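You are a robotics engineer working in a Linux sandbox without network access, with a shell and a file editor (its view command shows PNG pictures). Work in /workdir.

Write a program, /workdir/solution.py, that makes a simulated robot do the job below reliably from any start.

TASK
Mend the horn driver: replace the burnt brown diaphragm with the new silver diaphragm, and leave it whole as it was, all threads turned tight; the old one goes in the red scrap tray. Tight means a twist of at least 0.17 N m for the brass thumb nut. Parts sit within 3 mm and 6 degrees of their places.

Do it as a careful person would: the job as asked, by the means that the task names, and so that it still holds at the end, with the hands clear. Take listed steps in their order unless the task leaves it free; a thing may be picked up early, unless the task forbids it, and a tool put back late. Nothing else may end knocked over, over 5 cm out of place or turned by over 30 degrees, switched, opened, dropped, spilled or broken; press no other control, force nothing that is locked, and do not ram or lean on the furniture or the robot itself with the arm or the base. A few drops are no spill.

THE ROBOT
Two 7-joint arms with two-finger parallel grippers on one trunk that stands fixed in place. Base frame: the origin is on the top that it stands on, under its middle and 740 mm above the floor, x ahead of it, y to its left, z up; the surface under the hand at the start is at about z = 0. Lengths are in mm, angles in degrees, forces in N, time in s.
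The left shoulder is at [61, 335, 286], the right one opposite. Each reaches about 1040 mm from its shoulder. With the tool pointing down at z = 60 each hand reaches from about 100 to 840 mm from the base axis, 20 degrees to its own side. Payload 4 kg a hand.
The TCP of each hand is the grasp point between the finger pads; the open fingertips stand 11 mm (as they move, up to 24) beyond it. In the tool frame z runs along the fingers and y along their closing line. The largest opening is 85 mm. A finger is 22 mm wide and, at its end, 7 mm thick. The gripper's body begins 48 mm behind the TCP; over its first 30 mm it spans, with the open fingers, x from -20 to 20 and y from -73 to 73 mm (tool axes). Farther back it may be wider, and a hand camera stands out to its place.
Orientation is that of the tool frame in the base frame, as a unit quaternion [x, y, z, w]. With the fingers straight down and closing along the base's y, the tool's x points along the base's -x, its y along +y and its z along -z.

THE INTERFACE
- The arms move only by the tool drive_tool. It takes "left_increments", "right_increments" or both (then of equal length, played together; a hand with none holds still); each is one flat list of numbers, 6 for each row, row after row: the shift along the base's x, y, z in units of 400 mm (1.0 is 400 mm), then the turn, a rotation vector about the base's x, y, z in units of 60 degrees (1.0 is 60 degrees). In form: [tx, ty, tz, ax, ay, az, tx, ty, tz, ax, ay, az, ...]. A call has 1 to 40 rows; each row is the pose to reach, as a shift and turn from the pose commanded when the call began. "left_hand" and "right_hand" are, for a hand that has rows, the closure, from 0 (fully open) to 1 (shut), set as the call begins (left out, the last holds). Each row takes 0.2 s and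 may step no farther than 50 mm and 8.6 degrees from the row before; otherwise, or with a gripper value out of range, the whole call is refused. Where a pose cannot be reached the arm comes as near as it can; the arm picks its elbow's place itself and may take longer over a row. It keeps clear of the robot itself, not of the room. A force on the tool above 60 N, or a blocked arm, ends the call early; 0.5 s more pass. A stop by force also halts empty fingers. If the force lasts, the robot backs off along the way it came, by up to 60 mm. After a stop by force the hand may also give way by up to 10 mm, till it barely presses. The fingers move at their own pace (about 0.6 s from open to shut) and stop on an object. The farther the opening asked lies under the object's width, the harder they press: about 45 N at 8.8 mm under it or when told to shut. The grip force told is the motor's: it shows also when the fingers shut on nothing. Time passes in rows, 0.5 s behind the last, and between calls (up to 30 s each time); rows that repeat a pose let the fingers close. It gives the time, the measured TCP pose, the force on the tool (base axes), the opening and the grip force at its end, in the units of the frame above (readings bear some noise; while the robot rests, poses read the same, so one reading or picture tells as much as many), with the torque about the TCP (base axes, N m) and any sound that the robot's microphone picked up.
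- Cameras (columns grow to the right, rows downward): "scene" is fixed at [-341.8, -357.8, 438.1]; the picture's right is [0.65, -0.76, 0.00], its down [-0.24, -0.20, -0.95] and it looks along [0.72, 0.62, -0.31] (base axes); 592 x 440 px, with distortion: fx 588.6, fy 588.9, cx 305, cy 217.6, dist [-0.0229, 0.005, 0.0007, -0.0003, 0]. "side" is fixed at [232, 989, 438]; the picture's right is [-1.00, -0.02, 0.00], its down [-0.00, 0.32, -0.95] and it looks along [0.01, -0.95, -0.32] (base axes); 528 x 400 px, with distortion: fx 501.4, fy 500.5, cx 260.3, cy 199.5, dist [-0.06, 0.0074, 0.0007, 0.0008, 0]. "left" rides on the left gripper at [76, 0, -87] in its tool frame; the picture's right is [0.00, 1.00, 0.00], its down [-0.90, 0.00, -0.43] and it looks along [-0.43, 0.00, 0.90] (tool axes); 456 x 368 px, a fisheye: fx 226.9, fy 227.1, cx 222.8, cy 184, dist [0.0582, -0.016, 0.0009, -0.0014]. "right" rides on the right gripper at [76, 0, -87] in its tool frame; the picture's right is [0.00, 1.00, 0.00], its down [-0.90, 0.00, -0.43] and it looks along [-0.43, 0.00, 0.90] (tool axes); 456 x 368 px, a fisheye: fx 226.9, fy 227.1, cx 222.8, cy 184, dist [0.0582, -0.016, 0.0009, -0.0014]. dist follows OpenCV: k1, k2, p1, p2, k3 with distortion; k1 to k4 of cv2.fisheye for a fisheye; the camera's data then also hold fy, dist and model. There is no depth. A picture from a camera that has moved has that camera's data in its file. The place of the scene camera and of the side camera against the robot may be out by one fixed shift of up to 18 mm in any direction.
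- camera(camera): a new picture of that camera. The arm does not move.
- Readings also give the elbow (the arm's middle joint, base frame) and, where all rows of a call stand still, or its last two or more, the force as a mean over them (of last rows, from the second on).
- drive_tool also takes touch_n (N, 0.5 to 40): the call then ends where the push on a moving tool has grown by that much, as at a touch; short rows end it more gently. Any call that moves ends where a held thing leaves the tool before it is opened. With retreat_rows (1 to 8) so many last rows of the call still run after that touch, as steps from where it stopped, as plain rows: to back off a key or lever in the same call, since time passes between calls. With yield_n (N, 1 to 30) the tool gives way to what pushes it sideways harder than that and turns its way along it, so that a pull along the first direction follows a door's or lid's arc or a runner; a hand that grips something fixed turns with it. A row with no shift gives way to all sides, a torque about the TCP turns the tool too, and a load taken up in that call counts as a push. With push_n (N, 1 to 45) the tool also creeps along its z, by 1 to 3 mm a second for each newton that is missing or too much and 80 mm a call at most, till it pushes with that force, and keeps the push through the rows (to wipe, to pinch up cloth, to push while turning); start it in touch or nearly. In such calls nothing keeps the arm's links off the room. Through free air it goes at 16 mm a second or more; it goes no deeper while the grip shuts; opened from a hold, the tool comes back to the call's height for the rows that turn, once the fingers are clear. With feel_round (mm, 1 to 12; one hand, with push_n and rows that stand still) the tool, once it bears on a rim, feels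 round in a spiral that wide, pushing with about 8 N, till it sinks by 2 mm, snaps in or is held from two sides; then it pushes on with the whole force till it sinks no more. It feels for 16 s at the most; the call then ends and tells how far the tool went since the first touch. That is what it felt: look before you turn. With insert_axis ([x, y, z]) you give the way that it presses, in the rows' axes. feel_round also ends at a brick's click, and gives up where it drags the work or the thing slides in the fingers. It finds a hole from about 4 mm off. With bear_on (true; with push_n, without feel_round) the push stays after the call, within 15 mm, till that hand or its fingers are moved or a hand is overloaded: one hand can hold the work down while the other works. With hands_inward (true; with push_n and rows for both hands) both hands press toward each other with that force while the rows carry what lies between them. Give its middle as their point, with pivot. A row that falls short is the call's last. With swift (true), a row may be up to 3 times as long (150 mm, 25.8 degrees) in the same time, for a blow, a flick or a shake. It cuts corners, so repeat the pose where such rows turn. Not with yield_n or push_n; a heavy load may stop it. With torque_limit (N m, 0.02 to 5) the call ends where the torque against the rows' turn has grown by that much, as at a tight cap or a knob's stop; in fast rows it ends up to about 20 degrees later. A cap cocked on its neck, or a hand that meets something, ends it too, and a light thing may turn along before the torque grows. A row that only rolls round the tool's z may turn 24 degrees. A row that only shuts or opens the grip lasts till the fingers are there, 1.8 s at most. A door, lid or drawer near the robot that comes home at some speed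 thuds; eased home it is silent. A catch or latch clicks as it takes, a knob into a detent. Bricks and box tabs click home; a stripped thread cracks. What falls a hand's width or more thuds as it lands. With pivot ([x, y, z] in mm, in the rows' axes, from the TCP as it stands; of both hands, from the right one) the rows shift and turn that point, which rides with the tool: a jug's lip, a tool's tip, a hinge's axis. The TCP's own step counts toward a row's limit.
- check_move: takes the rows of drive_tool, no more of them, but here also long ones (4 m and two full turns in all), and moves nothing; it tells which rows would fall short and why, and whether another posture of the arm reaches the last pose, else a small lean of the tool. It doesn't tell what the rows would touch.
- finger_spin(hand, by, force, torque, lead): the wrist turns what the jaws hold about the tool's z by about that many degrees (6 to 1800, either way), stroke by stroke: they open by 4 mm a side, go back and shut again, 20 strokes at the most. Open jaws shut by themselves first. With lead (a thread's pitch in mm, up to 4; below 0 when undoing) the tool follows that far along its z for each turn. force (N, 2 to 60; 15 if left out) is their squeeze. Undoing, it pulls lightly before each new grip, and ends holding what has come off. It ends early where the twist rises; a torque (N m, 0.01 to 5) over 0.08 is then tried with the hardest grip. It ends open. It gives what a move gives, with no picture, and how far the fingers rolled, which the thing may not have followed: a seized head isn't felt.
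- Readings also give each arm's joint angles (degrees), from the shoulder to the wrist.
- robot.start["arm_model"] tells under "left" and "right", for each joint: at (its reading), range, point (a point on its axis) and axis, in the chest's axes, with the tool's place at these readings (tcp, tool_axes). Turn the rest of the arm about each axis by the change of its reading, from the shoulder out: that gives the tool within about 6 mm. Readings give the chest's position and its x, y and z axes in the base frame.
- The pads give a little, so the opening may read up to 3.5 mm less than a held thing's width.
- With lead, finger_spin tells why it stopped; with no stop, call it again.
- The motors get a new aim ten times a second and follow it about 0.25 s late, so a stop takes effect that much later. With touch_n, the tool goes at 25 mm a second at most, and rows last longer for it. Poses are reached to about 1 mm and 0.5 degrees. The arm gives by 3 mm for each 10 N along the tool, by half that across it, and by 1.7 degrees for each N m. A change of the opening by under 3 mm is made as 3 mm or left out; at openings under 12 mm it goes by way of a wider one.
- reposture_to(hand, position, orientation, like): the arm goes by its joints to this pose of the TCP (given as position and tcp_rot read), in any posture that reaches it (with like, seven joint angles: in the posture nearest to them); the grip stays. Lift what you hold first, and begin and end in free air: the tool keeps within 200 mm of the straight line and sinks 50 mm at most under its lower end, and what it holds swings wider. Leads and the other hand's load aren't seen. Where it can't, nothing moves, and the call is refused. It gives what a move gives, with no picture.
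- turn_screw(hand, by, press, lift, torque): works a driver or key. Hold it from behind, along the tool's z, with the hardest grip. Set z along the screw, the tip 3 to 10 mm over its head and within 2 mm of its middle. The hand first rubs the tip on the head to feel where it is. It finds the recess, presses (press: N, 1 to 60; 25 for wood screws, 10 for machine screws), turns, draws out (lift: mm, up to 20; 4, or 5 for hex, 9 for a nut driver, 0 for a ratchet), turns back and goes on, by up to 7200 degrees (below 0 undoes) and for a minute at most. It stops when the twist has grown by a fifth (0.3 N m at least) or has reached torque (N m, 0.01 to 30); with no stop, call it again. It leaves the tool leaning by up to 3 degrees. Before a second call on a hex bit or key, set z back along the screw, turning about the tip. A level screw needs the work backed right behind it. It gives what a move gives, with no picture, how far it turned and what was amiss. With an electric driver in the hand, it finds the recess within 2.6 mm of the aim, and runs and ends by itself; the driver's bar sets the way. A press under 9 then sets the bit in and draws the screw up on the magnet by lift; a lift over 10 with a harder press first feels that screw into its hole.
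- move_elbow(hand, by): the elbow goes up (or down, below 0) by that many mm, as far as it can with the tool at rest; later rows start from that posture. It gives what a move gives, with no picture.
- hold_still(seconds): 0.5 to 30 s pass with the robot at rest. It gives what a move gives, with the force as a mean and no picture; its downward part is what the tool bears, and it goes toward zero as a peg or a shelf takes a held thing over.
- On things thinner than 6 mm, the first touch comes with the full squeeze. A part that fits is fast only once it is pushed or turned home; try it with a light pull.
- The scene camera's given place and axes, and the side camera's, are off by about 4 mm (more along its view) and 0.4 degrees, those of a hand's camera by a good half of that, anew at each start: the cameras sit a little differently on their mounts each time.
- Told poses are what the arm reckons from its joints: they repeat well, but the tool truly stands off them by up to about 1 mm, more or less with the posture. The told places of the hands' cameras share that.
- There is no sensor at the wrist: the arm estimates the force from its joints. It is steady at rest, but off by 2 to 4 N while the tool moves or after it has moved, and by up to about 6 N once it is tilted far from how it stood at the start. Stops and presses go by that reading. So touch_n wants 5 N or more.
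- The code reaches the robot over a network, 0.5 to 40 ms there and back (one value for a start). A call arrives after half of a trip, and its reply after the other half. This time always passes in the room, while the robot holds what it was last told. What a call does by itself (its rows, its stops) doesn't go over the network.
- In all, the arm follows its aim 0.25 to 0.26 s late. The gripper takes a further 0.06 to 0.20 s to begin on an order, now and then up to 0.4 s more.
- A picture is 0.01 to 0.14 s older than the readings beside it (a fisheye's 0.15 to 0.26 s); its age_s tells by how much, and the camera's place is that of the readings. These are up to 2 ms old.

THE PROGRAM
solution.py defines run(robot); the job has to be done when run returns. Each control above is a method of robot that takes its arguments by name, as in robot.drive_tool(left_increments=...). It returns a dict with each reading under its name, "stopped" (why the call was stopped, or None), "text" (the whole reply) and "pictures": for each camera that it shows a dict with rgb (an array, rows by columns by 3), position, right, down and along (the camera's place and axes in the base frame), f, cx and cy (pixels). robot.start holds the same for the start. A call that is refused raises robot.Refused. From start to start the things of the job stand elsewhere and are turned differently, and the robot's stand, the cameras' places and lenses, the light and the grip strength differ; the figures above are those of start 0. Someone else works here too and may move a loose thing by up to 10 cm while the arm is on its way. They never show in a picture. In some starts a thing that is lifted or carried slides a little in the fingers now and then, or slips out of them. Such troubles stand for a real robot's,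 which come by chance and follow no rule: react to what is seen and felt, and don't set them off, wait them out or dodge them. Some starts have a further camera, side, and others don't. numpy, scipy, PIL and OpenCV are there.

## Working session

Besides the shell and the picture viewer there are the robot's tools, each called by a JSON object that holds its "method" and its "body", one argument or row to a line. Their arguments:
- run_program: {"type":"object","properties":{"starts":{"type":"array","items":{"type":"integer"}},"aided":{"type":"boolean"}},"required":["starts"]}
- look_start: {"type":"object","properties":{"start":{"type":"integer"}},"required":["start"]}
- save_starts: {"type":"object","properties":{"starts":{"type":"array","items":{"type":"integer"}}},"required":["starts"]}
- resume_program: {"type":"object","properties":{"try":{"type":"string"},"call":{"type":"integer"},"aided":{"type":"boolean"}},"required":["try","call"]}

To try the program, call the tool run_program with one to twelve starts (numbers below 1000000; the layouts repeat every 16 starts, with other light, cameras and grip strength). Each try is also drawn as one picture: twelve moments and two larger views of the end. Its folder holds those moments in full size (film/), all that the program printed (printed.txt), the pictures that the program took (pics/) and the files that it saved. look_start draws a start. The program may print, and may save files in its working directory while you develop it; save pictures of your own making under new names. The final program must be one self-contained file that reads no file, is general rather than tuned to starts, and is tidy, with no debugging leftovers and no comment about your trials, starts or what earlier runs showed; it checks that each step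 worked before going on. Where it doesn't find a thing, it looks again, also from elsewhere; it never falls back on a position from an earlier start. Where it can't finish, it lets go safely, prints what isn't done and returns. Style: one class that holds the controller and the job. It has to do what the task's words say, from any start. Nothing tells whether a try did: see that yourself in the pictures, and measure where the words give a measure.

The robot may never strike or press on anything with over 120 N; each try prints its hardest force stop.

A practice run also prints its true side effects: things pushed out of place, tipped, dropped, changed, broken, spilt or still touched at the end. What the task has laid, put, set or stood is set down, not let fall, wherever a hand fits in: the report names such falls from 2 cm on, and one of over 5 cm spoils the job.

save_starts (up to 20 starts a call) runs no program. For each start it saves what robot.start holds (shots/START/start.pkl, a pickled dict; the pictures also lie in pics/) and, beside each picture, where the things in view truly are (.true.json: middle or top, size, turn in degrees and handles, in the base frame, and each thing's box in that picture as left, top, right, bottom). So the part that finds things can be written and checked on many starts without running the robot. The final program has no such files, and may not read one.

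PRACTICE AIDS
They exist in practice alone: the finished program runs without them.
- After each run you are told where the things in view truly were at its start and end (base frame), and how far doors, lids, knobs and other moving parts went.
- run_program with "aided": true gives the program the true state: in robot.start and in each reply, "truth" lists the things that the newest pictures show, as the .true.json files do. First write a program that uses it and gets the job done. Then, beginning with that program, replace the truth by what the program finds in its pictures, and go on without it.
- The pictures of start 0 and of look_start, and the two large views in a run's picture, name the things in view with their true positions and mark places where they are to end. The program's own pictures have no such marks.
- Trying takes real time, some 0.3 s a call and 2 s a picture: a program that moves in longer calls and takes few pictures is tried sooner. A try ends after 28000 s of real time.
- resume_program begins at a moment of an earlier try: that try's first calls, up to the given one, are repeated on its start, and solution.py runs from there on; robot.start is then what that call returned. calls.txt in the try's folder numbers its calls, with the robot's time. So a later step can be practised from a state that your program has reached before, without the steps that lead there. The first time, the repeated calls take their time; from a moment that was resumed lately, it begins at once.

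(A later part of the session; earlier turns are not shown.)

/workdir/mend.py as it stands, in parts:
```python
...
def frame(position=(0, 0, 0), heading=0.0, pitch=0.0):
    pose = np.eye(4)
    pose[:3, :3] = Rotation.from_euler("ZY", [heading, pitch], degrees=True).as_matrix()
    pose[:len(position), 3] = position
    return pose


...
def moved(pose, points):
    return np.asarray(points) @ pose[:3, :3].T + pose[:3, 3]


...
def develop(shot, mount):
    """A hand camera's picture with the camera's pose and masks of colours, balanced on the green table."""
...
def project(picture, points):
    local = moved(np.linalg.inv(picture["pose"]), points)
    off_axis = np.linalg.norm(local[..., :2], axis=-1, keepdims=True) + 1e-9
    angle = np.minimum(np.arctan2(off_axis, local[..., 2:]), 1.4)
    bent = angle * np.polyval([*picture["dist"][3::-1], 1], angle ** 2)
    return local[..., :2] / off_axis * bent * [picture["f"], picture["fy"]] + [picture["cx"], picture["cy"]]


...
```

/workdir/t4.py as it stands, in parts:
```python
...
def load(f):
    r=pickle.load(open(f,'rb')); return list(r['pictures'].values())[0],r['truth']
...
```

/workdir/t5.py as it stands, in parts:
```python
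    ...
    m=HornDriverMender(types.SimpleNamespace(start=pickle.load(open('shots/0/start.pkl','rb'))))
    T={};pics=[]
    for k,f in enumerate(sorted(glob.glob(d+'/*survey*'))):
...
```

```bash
        c=(T[tn].get('centre') or T[tn].get('top'))[:2]
        al=m.room_for(n)
        good=max(find_blob(p,THINGS[n],al&(distance_to(c)<40))[0] for p in pics); bad=max(find_blob(p,THINGS[n],al&(distance_to(c)>100))[0] for p in pics)
        out+=f"{n[:3]} {m.loose[n][:2,3]-c} {good:.2f}/{bad:.2f} "
    print(out,round(time.time()-t0))
    h=m.heights(); ims.append(np.dstack([np.clip(h*2,0,255),b*150,h*0.9]).astype('uint8')[::-2,::-2])
    for f in sorted(glob.glob(d+'/*_new*'))[:1]:
        p=develop(list(pickle.load(open(f,'rb'))['pictures'].values())[0],np.eye(4)); P=m.recognise(p,'new diaphragm'); t=T['new silver diaphragm']
        print('   new',None if P is None else (P[:2,3]-t['centre'][:2],wrap(bearing(P[:,0])-t['yaw']).round(1),fit_outline(p,THINGS['new diaphragm'].outline,P)[1].round(2)),end=' ')
    V=[]
    for f in sorted(glob.glob(d+'/*calib*')):
        p=develop(list(pickle.load(open(f,'rb'))['pictures'].values())[0],np.eye(4)); P=m.recognise(p,'driver')
        if P is not None: V.append((p,P))
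    print(len(V),np.concatenate(difference(np.eye(4),fit_mount(*zip(*V)))) if V else '')
Image.fromarray(np.vstack([np.hstack(ims[:6]),np.hstack(ims[6:])])).save('/tmp/m.png')
E
python3 t5.py
```

```text
58:grip pad t 566.8 p [420.1, 10.3, 33.4] q [0.149, 0.989, 0.001, 0.0] F [0.0, 1.1, 0.9] T [-0.06, 0.01, 0.21] w 38.1 2.7 J [10.7, 62.2, -60.3, 94.5, 60.7, 61.6, 72.6] stop None []Traceback (most recent call last):
  File "/workdir/t5.py", line 19, in <module>
    L=T['leaflet']; out=f"{d[-2:]} leaf {m.leaflet[:2,3]-L['centre'][:2]} {wrap(bearing(m.leaflet[:,0])-L['yaw']):.0f} "
      ~^^^^^^^^^^^
KeyError: 'leaflet'
```

View /tmp/m.png

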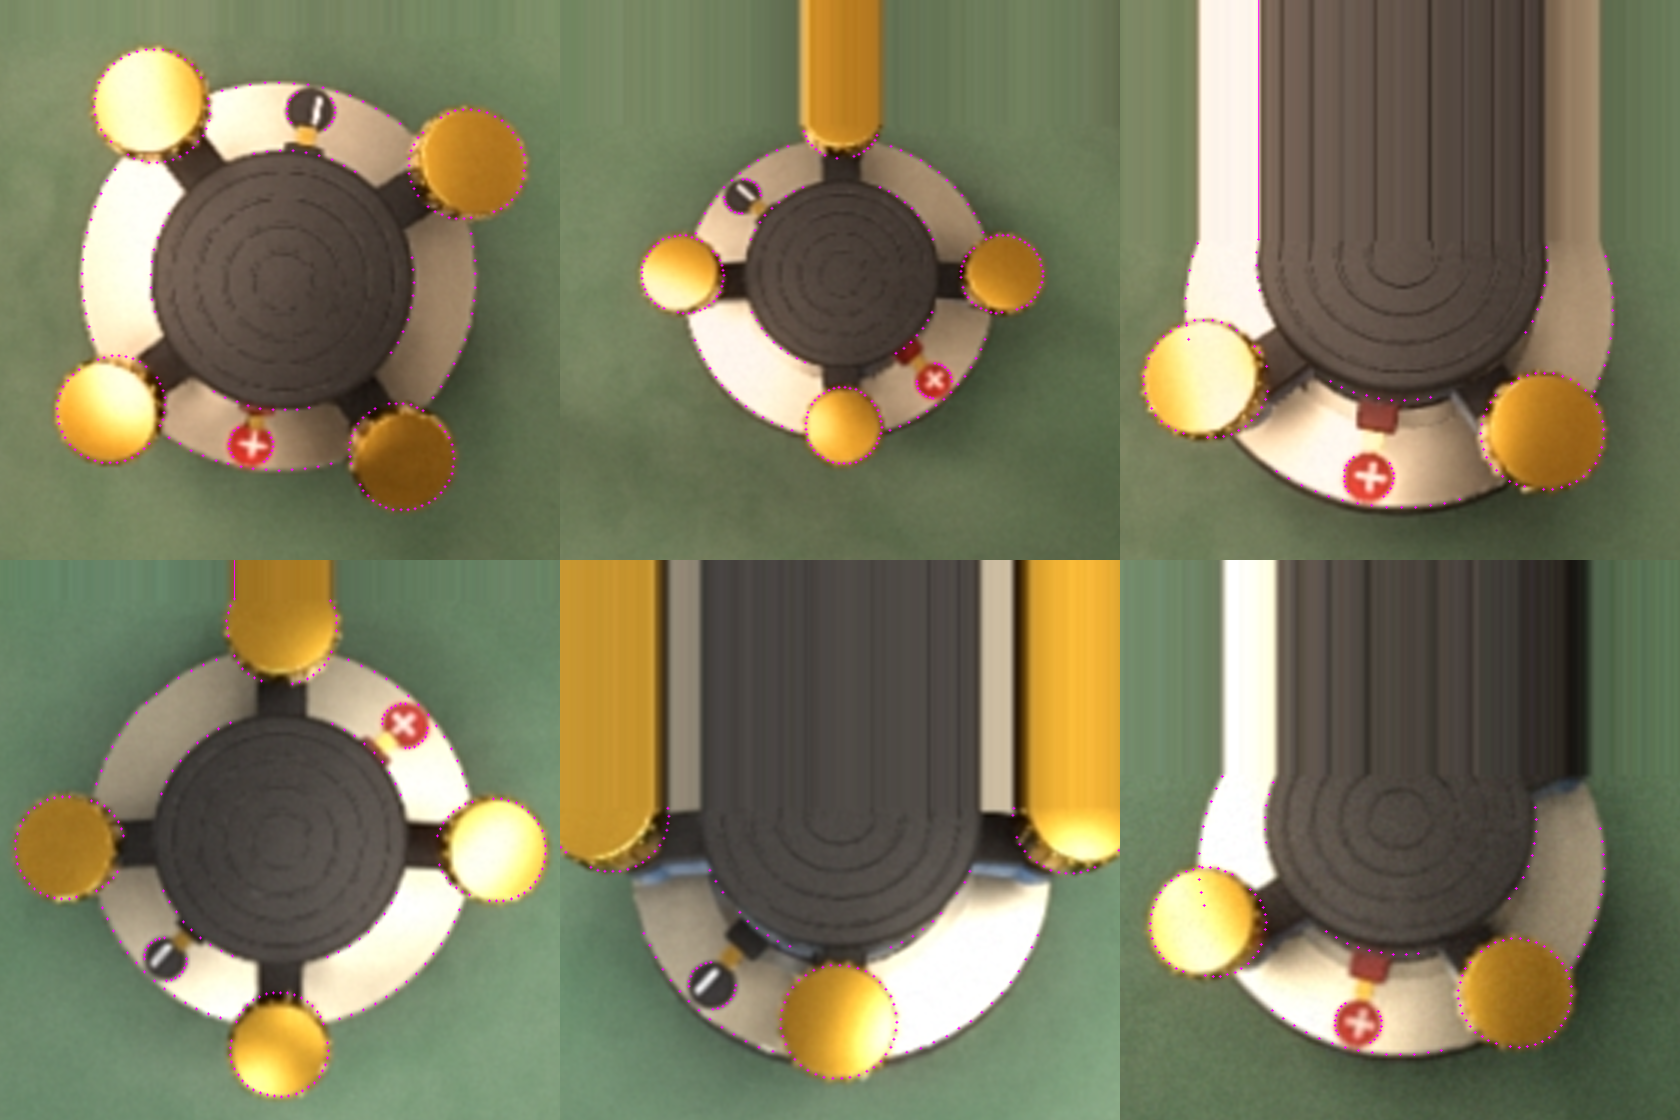

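```bash
cd /workdir; cat > lay.py <<'E'
import json,glob
def layout(n):
    T={}
    for s in (n%16,n%16+16):
        for f in glob.glob(f'/workdir/shots/{s}/pics/*.true.json'):
            for t in json.load(open(f))['things']:
                if 'centre' in t or t['name'] not in T: T[t['name']]=t
    return T
E
sed -i 's/T={};pics=\[\]/import lay;T=lay.layout(int(d[-2:]));pics=[]/; /T.update/d' t5.py; python3 t5.py && python3 -c "
from PIL import Image
Image.open('/tmp/m.png').save('/tmp/m2.png')"
```

```text
32 leaf [ 4.5 -2. ] 0 dri [3.8  0.44] 0.95/0.70 tra [-0.33 -2.47] 1.00/0.18 new [-1.64  2.22] 1.00/0.49  12
   new (array([ 1.4 , -3.13]), np.float64(-0.7), np.float64(0.66)) 6 [-3.04 -3.51  2.85  0.   -0.05  0.23]
33 leaf [ 0. -1.] 0 dri [-5.36 -0.22] 0.88/0.74 tra [-2.59  4.6 ] 0.99/0.24 new [ 1.43 -0.05] 1.00/0.44  14
   new (array([-2.96, -2.05]), np.float64(0.4), np.float64(0.96)) 6 [-2.46 -0.77 -3.77  0.04  0.51  0.01]
34 leaf [4.5 4.5] 1 dri [1.06 2.2 ] 0.92/0.71 tra [4.47 3.6 ] 1.00/0.21 new [2.28 4.89] 1.00/0.71  15
   new (array([-0.03,  1.05]), np.float64(0.3), np.float64(0.96)) 6 [ 0.07  0.08  0.95  0.02 -0.05  0.21]
35 leaf [-391.5 -913. ] -88 dri [-3.15  0.28] 0.92/0.68 tra [-1.9   0.84] 1.00/0.21 new [-5.3   3.63] 1.00/0.71  13
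   new (array([-2.1 , -0.68]), np.float64(0.1), np.float64(0.96)) 6 [-2.16 -0.6   0.93  0.22  0.67  0.66]
36 leaf [5. 4.] -0 dri [ 1.62 -7.11] 0.96/0.77 tra [0.35 3.09] 1.00/0.26 new [ 4.48 -3.44] 1.00/0.63  12
   new (array([-1.56,  1.23]), np.float64(0.7), np.float64(0.93)) 6 [ 0.97  1.66 -1.24 -0.01  0.17  0.2 ]
37 leaf [ -77.5 -906. ] -75 dri [-0.41 -5.12] 0.93/0.72 tra [-3.78 -6.19] 1.00/0.25 new [ 1.1  -2.96] 1.00/0.74  15
   new (array([-2.68, -4.16]), np.float64(-0.4), np.float64(0.64)) 6 [ 0.64 -1.71 -6.41  0.22  0.41 -0.31]
38 leaf [-649.  -629.5] -72 dri [-0.54 -2.35] 0.97/0.65 tra [-1.6  -1.58] 0.99/0.20 new [ 4.17 -3.29] 1.00/0.68  14
   new (array([ 0.6 , -2.63]), np.float64(0.5), np.float64(0.96)) 6 [-0.54 -1.15 -1.9  -0.11  0.09 -0.28]
39 leaf [3. 2.] -1 dri [3.66 1.43] 0.93/0.61 tra [5.3  0.98] 1.00/0.23 new [-2.39  2.67] 1.00/0.65  16
   new (array([1.47, 0.96]), np.float64(0.8), np.float64(0.92)) 6 [-1.73 -0.99  2.64 -0.19  0.16 -0.03]
40 leaf [0.  4.5] 0 dri [-3.87  0.29] 0.88/0.73 tra [0.28 1.31] 0.99/0.23 new [-2.84 -1.4 ] 1.00/0.67  17
   new (array([-0.83,  0.55]), np.float64(0.2), np.float64(0.86)) 6 [-0.52 -1.73  1.55 -0.05  0.41  0.  ]
41 leaf [2.5 2. ] 1 dri [1.39 0.54] 0.96/0.73 tra [6.07 1.7 ] 0.98/0.26 new [ 5.   -0.99] 1.00/0.47  16
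   new (array([ 1.84, -1.35]), np.float64(-0.3), np.float64(0.96)) 6 [-2.5  -0.47  2.88  0.01  0.19  0.06]
45 leaf [3. 3.] 0 dri [1.62 8.37] 0.92/0.74 tra [5.08 6.47] 1.00/0.23 new [4.56 6.71] 1.00/0.75  15
   new (array([-0.49, -1.4 ]), np.float64(0.0), np.float64(0.95)) 6 [-2.33  2.56 -1.02  0.46  0.18  0.22]
46 leaf [1. 0.] 0 dri [1.81 0.47] 0.96/0.63 tra [0.31 0.92] 0.99/0.25 new [ 2.93 -0.95] 1.00/0.68  14
   new (array([ 1.16, -0.82]), np.float64(0.2), np.float64(0.93)) 6 [-0.98  1.33  2.95  0.13  0.36 -0.29]
```

View /tmp/m2.png

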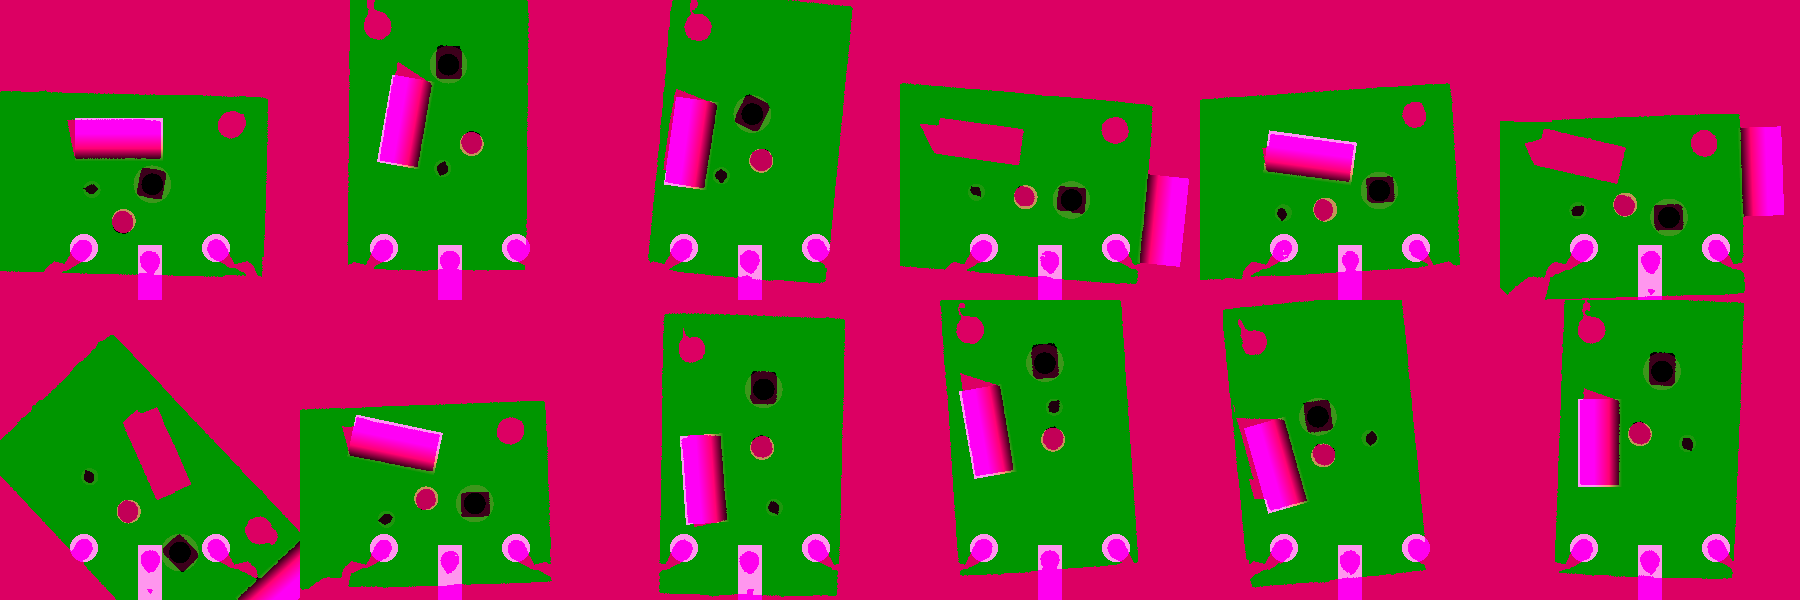

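```bash
cd /workdir; cat > t6.py <<'E'
import pickle,glob,lay
import mend
from mend import *
from PIL import Image
ims=[]
for s,k in((33,2),(38,6),(38,8),(46,5),(46,0),(38,11)):
    r=pickle.load(open(f'runs/010_start{s}/p_{k:03d}_survey.pkl','rb')); p=develop(list(r['pictures'].values())[0],np.eye(4))
    L=lay.layout(s)['leaflet']; P=frame(L['centre'][:2],L['yaw'])
    im=cv2.resize(p['rgb'],None,fx=2,fy=2)
    for y,z,c in((-96.5,0,(255,0,0)),(96.5,0,(255,0,0)),(38,265,(255,0,255)),(96.5,265,(0,0,255))):
        for q in project(p,moved(P,[[x,y,z] for x in np.linspace(-210,210,15)])): cv2.circle(im,tuple(np.round(q*2).astype(int)),2,c,-1)
    ims.append(cv2.getRectSubPix(im,(480,480),tuple(np.clip(project(p,moved(P,[0,0,130]))*2,240,[670,490]))))
Image.fromarray(np.vstack([np.hstack(ims[:3]),np.hstack(ims[3:])])).save('/tmp/m2.png')
E
python3 t6.py
```

```text
(no output)
```

View /tmp/m2.png

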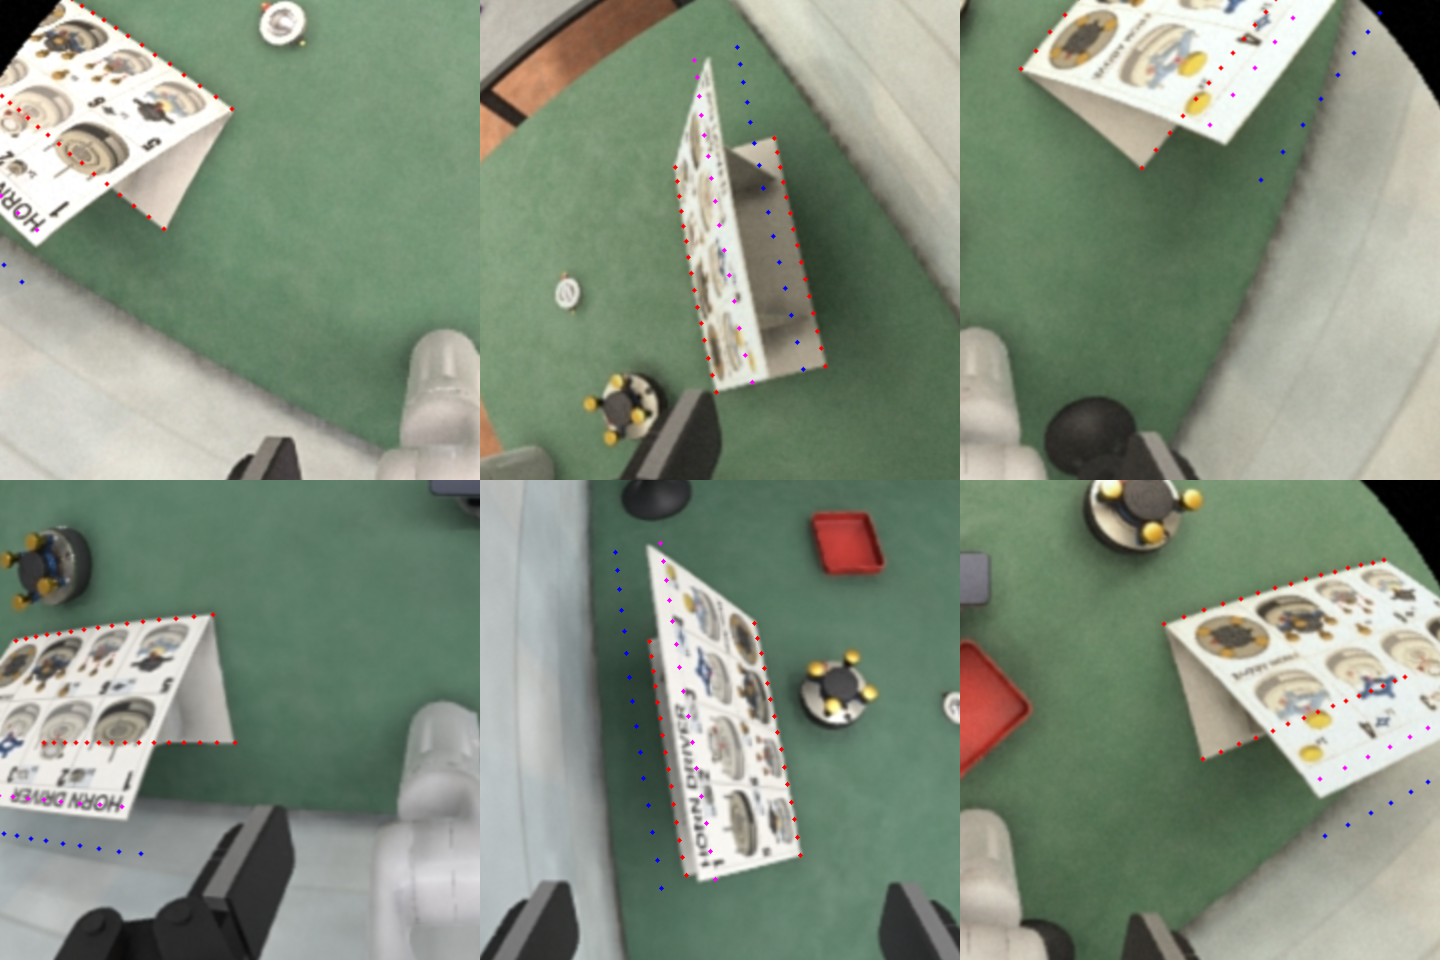

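```bash
cd /workdir && wc -l mend.py && sed -n 1,330p mend.py
```

```text
958 mend.py
"""Mend the horn driver.

The four thumb nuts, the back cover and the clamp ring (with the pad that lies in it) come off and
are set on the table. The burnt diaphragm goes into the scrap tray, the new one into its seat with
the red terminal at the red mark, and the rest goes back on.

Poses are 4 x 4 matrices in the base frame (mm, degrees). The frame of a thing lies in the middle
of its underside. The heading of the tool is the side on which its camera stands.
"""
from types import SimpleNamespace

import cv2
import numpy as np
from scipy import ndimage
from scipy.optimize import least_squares
from scipy.spatial.transform import Rotation


# ---------------------------------------------------------------------------------------- geometry

def frame(position=(0, 0, 0), heading=0.0, pitch=0.0):
    pose = np.eye(4)
    pose[:3, :3] = Rotation.from_euler("ZY", [heading, pitch], degrees=True).as_matrix()
    pose[:len(position), 3] = position
    return pose


def tool_frame(position, heading, lean=0.0):
    """The tool pointing down, its fingers swung toward the heading by the lean."""
    return frame(position, heading + 180, lean + 180)


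def nudge(change):
    """The pose made of a shift and a rotation vector."""
    pose = frame(change[:3])
    pose[:3, :3] = Rotation.from_rotvec(change[3:6], degrees=True).as_matrix()
    return pose


def difference(start, end):
    """The shift and the rotation vector that lead from one pose to another."""
    turn = Rotation.from_matrix(end[:3, :3] @ start[:3, :3].T).as_rotvec(degrees=True)
    return end[:3, 3] - start[:3, 3], turn


def near(one, other, distance, angle=180):
    shift, turn = difference(one, other)
    return np.linalg.norm(shift) <= distance and np.linalg.norm(turn) <= angle


def shifted(pose, shift):
    pose = pose.copy()
    pose[:len(shift), 3] += shift
    return pose


def raised(pose, height):
    return shifted(pose, (0, 0, height))


def moved(pose, points):
    return np.asarray(points) @ pose[:3, :3].T + pose[:3, 3]


def bearing(vector):
    return np.degrees(np.arctan2(vector[1], vector[0]))


def towards(angle):
    return np.stack([np.cos(np.radians(angle)), np.sin(np.radians(angle))], -1)


def wrap(angle):
    return (angle + 180) % 360 - 180


def box(*ranges, spacing=9):
    """Points on the faces of a box."""
    axes = [np.linspace(low, high, int(np.ceil((high - low) / spacing)) + 1) for low, high in ranges]
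    points = np.stack(np.meshgrid(*axes), -1).reshape(-1, 3)
    return points[(points[:, :, None] == np.array(ranges)).any((1, 2))]


def circles(radii, heights, count=36):
    """Points on circles round the z axis."""
    ring = towards(np.arange(count) * 360 / count)
    return np.vstack([np.c_[radius * ring, np.full(count, z)] for radius in radii for z in heights])


def arc(radius, low, high, centre=(0, 0), middle=0, span=360):
    """Part of an outline: rows of x, y, the outward normal, and the heights between which the wall stands."""
    count = max(5, int(2 * np.radians(span) * radius ** 0.5))
    normals = towards(middle + span * ((np.arange(count) + 0.5) / count - 0.5))
    return np.c_[centre + radius * normals, normals, np.tile([low, high], (count, 1))]


def flanks(direction, inner, outer, half_width, low, high):
    """Part of an outline: the two sides of a spoke."""
    along, across = towards(direction), towards(direction + 90)
    return np.array([[*(along * distance + across * side * half_width), *(across * side), low, high]
                     for distance in np.linspace(inner, outer, 5) for side in (-1, 1)])


# ------------------------------------------------------------------------------------------ things

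STUD_RADIUS, STUD_TOP = 45.5, 81
STUD_ANGLES = (45, 225, 135, 315)       # in the crosswise order in which the nuts are worked
THREAD_PITCH, THREAD_LENGTH = 0.8, 5
TIGHTENING_TORQUE = 0.3


def spider(radius, body_height, arm_height):
    """The outline of a round body with four arms that end in eyes for the studs."""
    return np.vstack([piece for angle in STUD_ANGLES for piece in (
        arc(radius, 0.5, body_height, middle=angle + 45, span=50),
        flanks(angle, 32, 39, 6, 0.5, arm_height),
        arc(7.8, 0.5, arm_height, STUD_RADIUS * towards(angle), angle, 220))])


def kind(colour, radius, extent, height, outline=None, mark=None, seat=None, grip_at=0, turns=(0,), play=0):
    """What is known of a thing.

    radius is that of its round body and extent that of all of it. mark (colour, radius, height,
    how many, angle of the first) shows how it is turned. seat is its place in the driver. The
    fingertips go down to grip_at, at one of the turns, or on the table up to play beside them.
    """
    return SimpleNamespace(**locals())


def diaphragm(colour):
    outline = np.vstack([arc(28, 0.5, 11.7, middle=angle, span=150) for angle in (90, 270)]
                        + [flanks(angle, 30, 34.5, 5, 6, 12) for angle in (0, 180)])
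    return kind(colour, 28, 41, 15, outline, ("pink", 32, 12, 1, 0), (0, 0, 44), 3.5, (0, 180), 40)


ANY_TURN = tuple(range(0, 360, 30))
NUTS = [f"nut {number}" for number in (1, 2, 3, 4)]
THINGS = {
    "driver": kind("solid", 54, 58, 97, np.vstack(
        [arc(54.3, 43.5, 43.5, middle=angle + 45, span=56) for angle in STUD_ANGLES]
        + [arc(6.25, 44.3, 44.3, (x, 0), side, 110) for x in (-47, 47) for side in (90, 270)]),
        ("pink", 47, 44, 1, 0)),
    "tray": kind("red", 60, 92, 30),
    "old diaphragm": diaphragm("brown"),
    "new diaphragm": diaphragm("white"),
    "ring": kind("gaudy", 29, 54, 18, spider(29, 9.7, 9.7), ("blue", 37, 10, 4, 45), (0, 0, 56), 2.5, ANY_TURN[::3]),
    "pad": kind("yellow", 21, 21, 14, arc(21, 1, 13), None, (0, 0, 60), 7.5, ANY_TURN),
    "cover": kind("black", 29.5, 54, 16, spider(29.3, 13.2, 4.7), ("black", 37, 5, 4, 45), (0, 0, 66), 4, ANY_TURN[::3]),
    **{name: kind("brass", 11, 11, 25, arc(10.9, 13.5, 24), None, (*STUD_RADIUS * towards(angle), 71), 15, ANY_TURN)
       for name, angle in zip(NUTS, STUD_ANGLES)},
}
TRAY_FLOOR, TRAY_INSIDE = 4, 54
LEAFLET_HALF, LEAFLET_HEIGHT, LEAFLET_SLOPE = np.array([210, 96.5]), 265, 1.96

# ------------------------------------------------------------------------------------------- robot

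SIDES = {"left": 1, "right": -1}
UPPER_ARM, FOREARM, HAND = 420, 314, 310
REACH = (258, 729)                      # from shoulder to wrist
CAMERA_PLACE = np.array([76, 0, -87])
LEANS = (0, 10, 20, 30, 40, 48, 55, -15, -30)
HAND_BODY = np.vstack([box((-20, 20), (-73, 73), (-95, -48)), box((40, 108), (-20, 20), (-125, -72)),
                       box((-85, 0), (-45, 45), (-195, -160)), circles([45], range(-310, -77, 21))])

# Places of the wrist about its shoulder: inward swing, distance, height, the tool's twist and lean.
REST = (10, 168, 901, 0, 30)
REST_JOINTS = [10, -10, 0, 60, 0, 100, 0]
LOOKOUTS = (REST, (25, 380, 800, 0, 30), (45, 320, 835, 0, 20), (70, 295, 810, 0, 0), (25, 280, 810, 0, 0))

# The table is mapped in square cells. What isn't seen to be bare counts as this high.
CELL = 2.5
CELLS = np.stack(np.meshgrid(np.arange(-200, 1300, CELL), np.arange(-750, 750, CELL), indexing="ij"), -1)
UNKNOWN_HEIGHT = 110


def fingertip(opening):
    """How far the fingertips stand beyond the TCP."""
    return np.interp(opening, [20, 40, 55, 70, 85], [24, 22.3, 20, 16.2, 11])


def hand_hull(opening):
    half, tip = opening / 2, fingertip(opening)
    finger = np.vstack([box((-11, 11), (half, half + 8), (tip - 36, tip), spacing=5),
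                        box((-14, 14), (half, half + 20), (tip - 48, tip - 30)),
                        box((-20, 20), (half, half + 32), (-48, tip - 46))])
    return np.vstack([finger, finger * [1, -1, 1], HAND_BODY])


def cell_of(points):
    index = np.round((np.asarray(points)[..., :2] - CELLS[0, 0]) / CELL).astype(int)
    return tuple(np.clip(index, 0, np.array(CELLS.shape[:2]) - 1).T)


def distance_to(point):
    return np.hypot(CELLS[..., 0] - point[0], CELLS[..., 1] - point[1])


# ------------------------------------------------------------------------------------------ vision

def develop(shot, mount):
    """A hand camera's picture with the camera's pose and masks of colours, balanced on the green table."""
    pose = np.eye(4)
    pose[:3] = np.stack([shot["right"], shot["down"], shot["along"], shot["position"]], 1)
    image = cv2.GaussianBlur(np.asarray(shot["rgb"], np.float32), (0, 0), 0.7)
    r, g, b = np.log(image + 8).transpose(2, 0, 1)
    greenish = (g - (r + b) / 2 > 0.12) & (abs(r - b) < 0.45) & (g > 3.5)
    if greenish.sum() < 200:
        greenish = g > 0
    warmth = (np.median((r - b)[greenish]) + 0.07) / 2
    red, blue, light = r - warmth - g, b + warmth - g, g - np.median(g[greenish])
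    rows, columns = np.indices(g.shape) - np.array([shot["cy"], shot["cx"]])[:, None, None]
    table = (red < -0.1) & (blue < -0.06) & (red + blue < -0.24) & (blue > -0.45)
    grey = (abs(red) < 0.15) & (abs(blue) < 0.2) & ~table
    yellow = (blue < np.clip(light, 0, 0.3) - 0.45) & (red < 0.35) & ~table
    colours = {
        "seen": (rows < 28) & (np.hypot(rows, columns) < 1.08 * shot["f"]),
        "table": table,
        "solid": ~table & (red < 0.55),
        "black": grey & (light < -0.1),
        "white": grey & (light > -0.1),
        "yellow": yellow,
        "brass": yellow | (grey & (light > 0.25)),
        "blue": blue - red > 0.3,
        "gaudy": yellow | (blue - red > 0.3),
        "red": red > 0.55,
        "pink": (red > 0.2) & (red + blue > 0.15),
        "brown": (red > 0.15) & (red < 0.55) & (blue < -0.12) & (blue > -0.55) & (light < 0.05),
    }
    return dict(shot, pose=pose @ mount, image=image, colours=colours)


def project(picture, points):
    local = moved(np.linalg.inv(picture["pose"]), points)
    off_axis = np.linalg.norm(local[..., :2], axis=-1, keepdims=True) + 1e-9
    angle = np.minimum(np.arctan2(off_axis, local[..., 2:]), 1.4)
    bent = angle * np.polyval([*picture["dist"][3::-1], 1], angle ** 2)
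    return local[..., :2] / off_axis * bent * [picture["f"], picture["fy"]] + [picture["cx"], picture["cy"]]


def sample(image, pixels, outside=0.0):
    columns, rows = np.moveaxis(pixels, -1, 0).astype(np.float32)
    return cv2.remap(image.astype(np.float32), columns, rows, cv2.INTER_LINEAR, borderValue=(outside,) * 3)


def colour_at(picture, colour, points):
    return sample(picture["colours"][colour], project(picture, points)[None])[0]


def from_above(picture, height, *masks):
    """Masks of a picture laid onto the cells, as if all that they show lay at one height."""
    pixels = project(picture, np.dstack([CELLS, np.full(CELLS.shape[:2], height)]))
    return [sample(mask & picture["colours"]["seen"], pixels) for mask in masks]


def average(layer, kernel):
    return cv2.filter2D(layer.astype(np.float32), -1, (kernel / kernel.sum()).astype(np.float32))


def offsets(reach):
    """The places of the cells round a middle one."""
    steps = np.arange(-int(reach / CELL), int(reach / CELL) + 1) * CELL
    return np.stack(np.meshgrid(steps, steps, indexing="ij"), -1)


def find_blob(picture, thing, allowed):
    """The score and the place of the best patch of the thing's colour and size with free ground round it."""
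    colours = picture["colours"]
    own, ground, seen = from_above(picture, thing.height / 2, colours[thing.colour],
                                   (colours["table"] | colours["red"]) & ~colours[thing.colour], colours["seen"])
    distance = np.linalg.norm(offsets(thing.extent + 16), axis=2)
    around = (distance > thing.extent + 4) & (distance < thing.extent + 16)
    score = average(own, distance < 0.9 * thing.radius) * average(ground, around)
    score *= allowed / np.maximum(average(seen, around), 0.7)
    place = CELLS[np.unravel_index(score.argmax(), score.shape)]
    for _ in range(3):
        weights = own * (distance_to(place) < thing.extent + 4) + 1e-12
        place = np.tensordot(weights, CELLS, 2) / weights.sum()
    return score.max(), place


def find_heading(picture, thing, pose):
    """The pose turned so that the thing's marks lie where the picture shows them."""
    colour, radius, height, count, first = thing.mark
    found = colour_at(picture, colour, moved(pose, circles([radius - 2, radius, radius + 2], [height], 360)))
    along = ndimage.gaussian_filter1d(found.reshape(-1, 360 // count).mean(0), 6, mode="wrap")
    return pose @ frame(heading=along.argmax() - first) if along.max() > 0.12 else None


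def match_edges(picture, outline, pose, reach):
    """Points of an outline's silhouette, their normals in the picture, and the edges found along those."""
    eye = moved(np.linalg.inv(pose), picture["pose"][:3, 3])
    facing = ((eye[:2] - outline[:, :2]) * outline[:, 2:4]).sum(1) > 0
    points = np.c_[outline[:, :2], np.where(facing, outline[:, 4], outline[:, 5])]
    pixels = project(picture, moved(pose, points))
    ahead = project(picture, moved(pose, points + 0.2 * np.c_[-outline[:, 3], outline[:, 2], 0 * facing])) - pixels
    normals = ahead[:, ::-1] * [-1, 1] / np.linalg.norm(ahead, axis=1, keepdims=True)
    steps = np.arange(-reach - 0.75, reach + 0.8, 0.25)
    profile = sample(picture["image"], pixels[:, None] + steps[:, None] * normals[:, None], np.nan)
    contrast = np.nan_to_num(np.linalg.norm(profile[:, 4:] - profile[:, :-4], axis=2))
    before, here, after, steps = contrast[:, :-2], contrast[:, 1:-1], contrast[:, 2:], steps[3:-3]
    peaks = here * (here >= before) * (here > after) * (1 - 0.5 * (steps / reach) ** 2)
    best = np.arange(len(points)), peaks.argmax(1)
    offset = steps[best[1]] + 0.125 * (after - before)[best] / np.maximum((2 * here - before - after)[best], 1e-6)
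    found = peaks[best] > 5
    return points[found], normals[found], (pixels + offset[:, None] * normals)[found]


def misfit(picture, matches, pose):
    points, normals, pixels = matches
    return ((project(picture, moved(pose, points)) - pixels) * normals).sum(1)


def fit_outline(picture, outline, pose, reaches=(6, 3, 1.5)):
    """Shift and turn an outline in its plane onto the picture's edges. Also gives the share of it that fits."""
    for reach in reaches:
        matches = match_edges(picture, outline, pose, reach)
        result = least_squares(lambda v: np.r_[misfit(picture, matches, pose @ frame(v[:2], v[2])), 0.1 * v],
                               np.zeros(3), loss="cauchy", f_scale=reach / 5)
        pose = pose @ frame(result.x[:2], result.x[2])
    return pose, (abs(result.fun[:-3]) < 0.7).sum() / len(outline)


def fit_mount(pictures, poses):
    """How a camera truly sits on its mount, so that its pictures agree on where the driver stands."""
    matches = [match_edges(picture, THINGS["driver"].outline, pose, 3) for picture, pose in zip(pictures, poses)]

    def errors(v):
        mount, pose = nudge(v), poses[0] @ frame(v[6:8], v[8])
        return np.concatenate([misfit(dict(picture, pose=picture["pose"] @ mount), found, pose)
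                               for picture, found in zip(pictures, matches)] + [0.1 * v[:3], v[3:6]])
```

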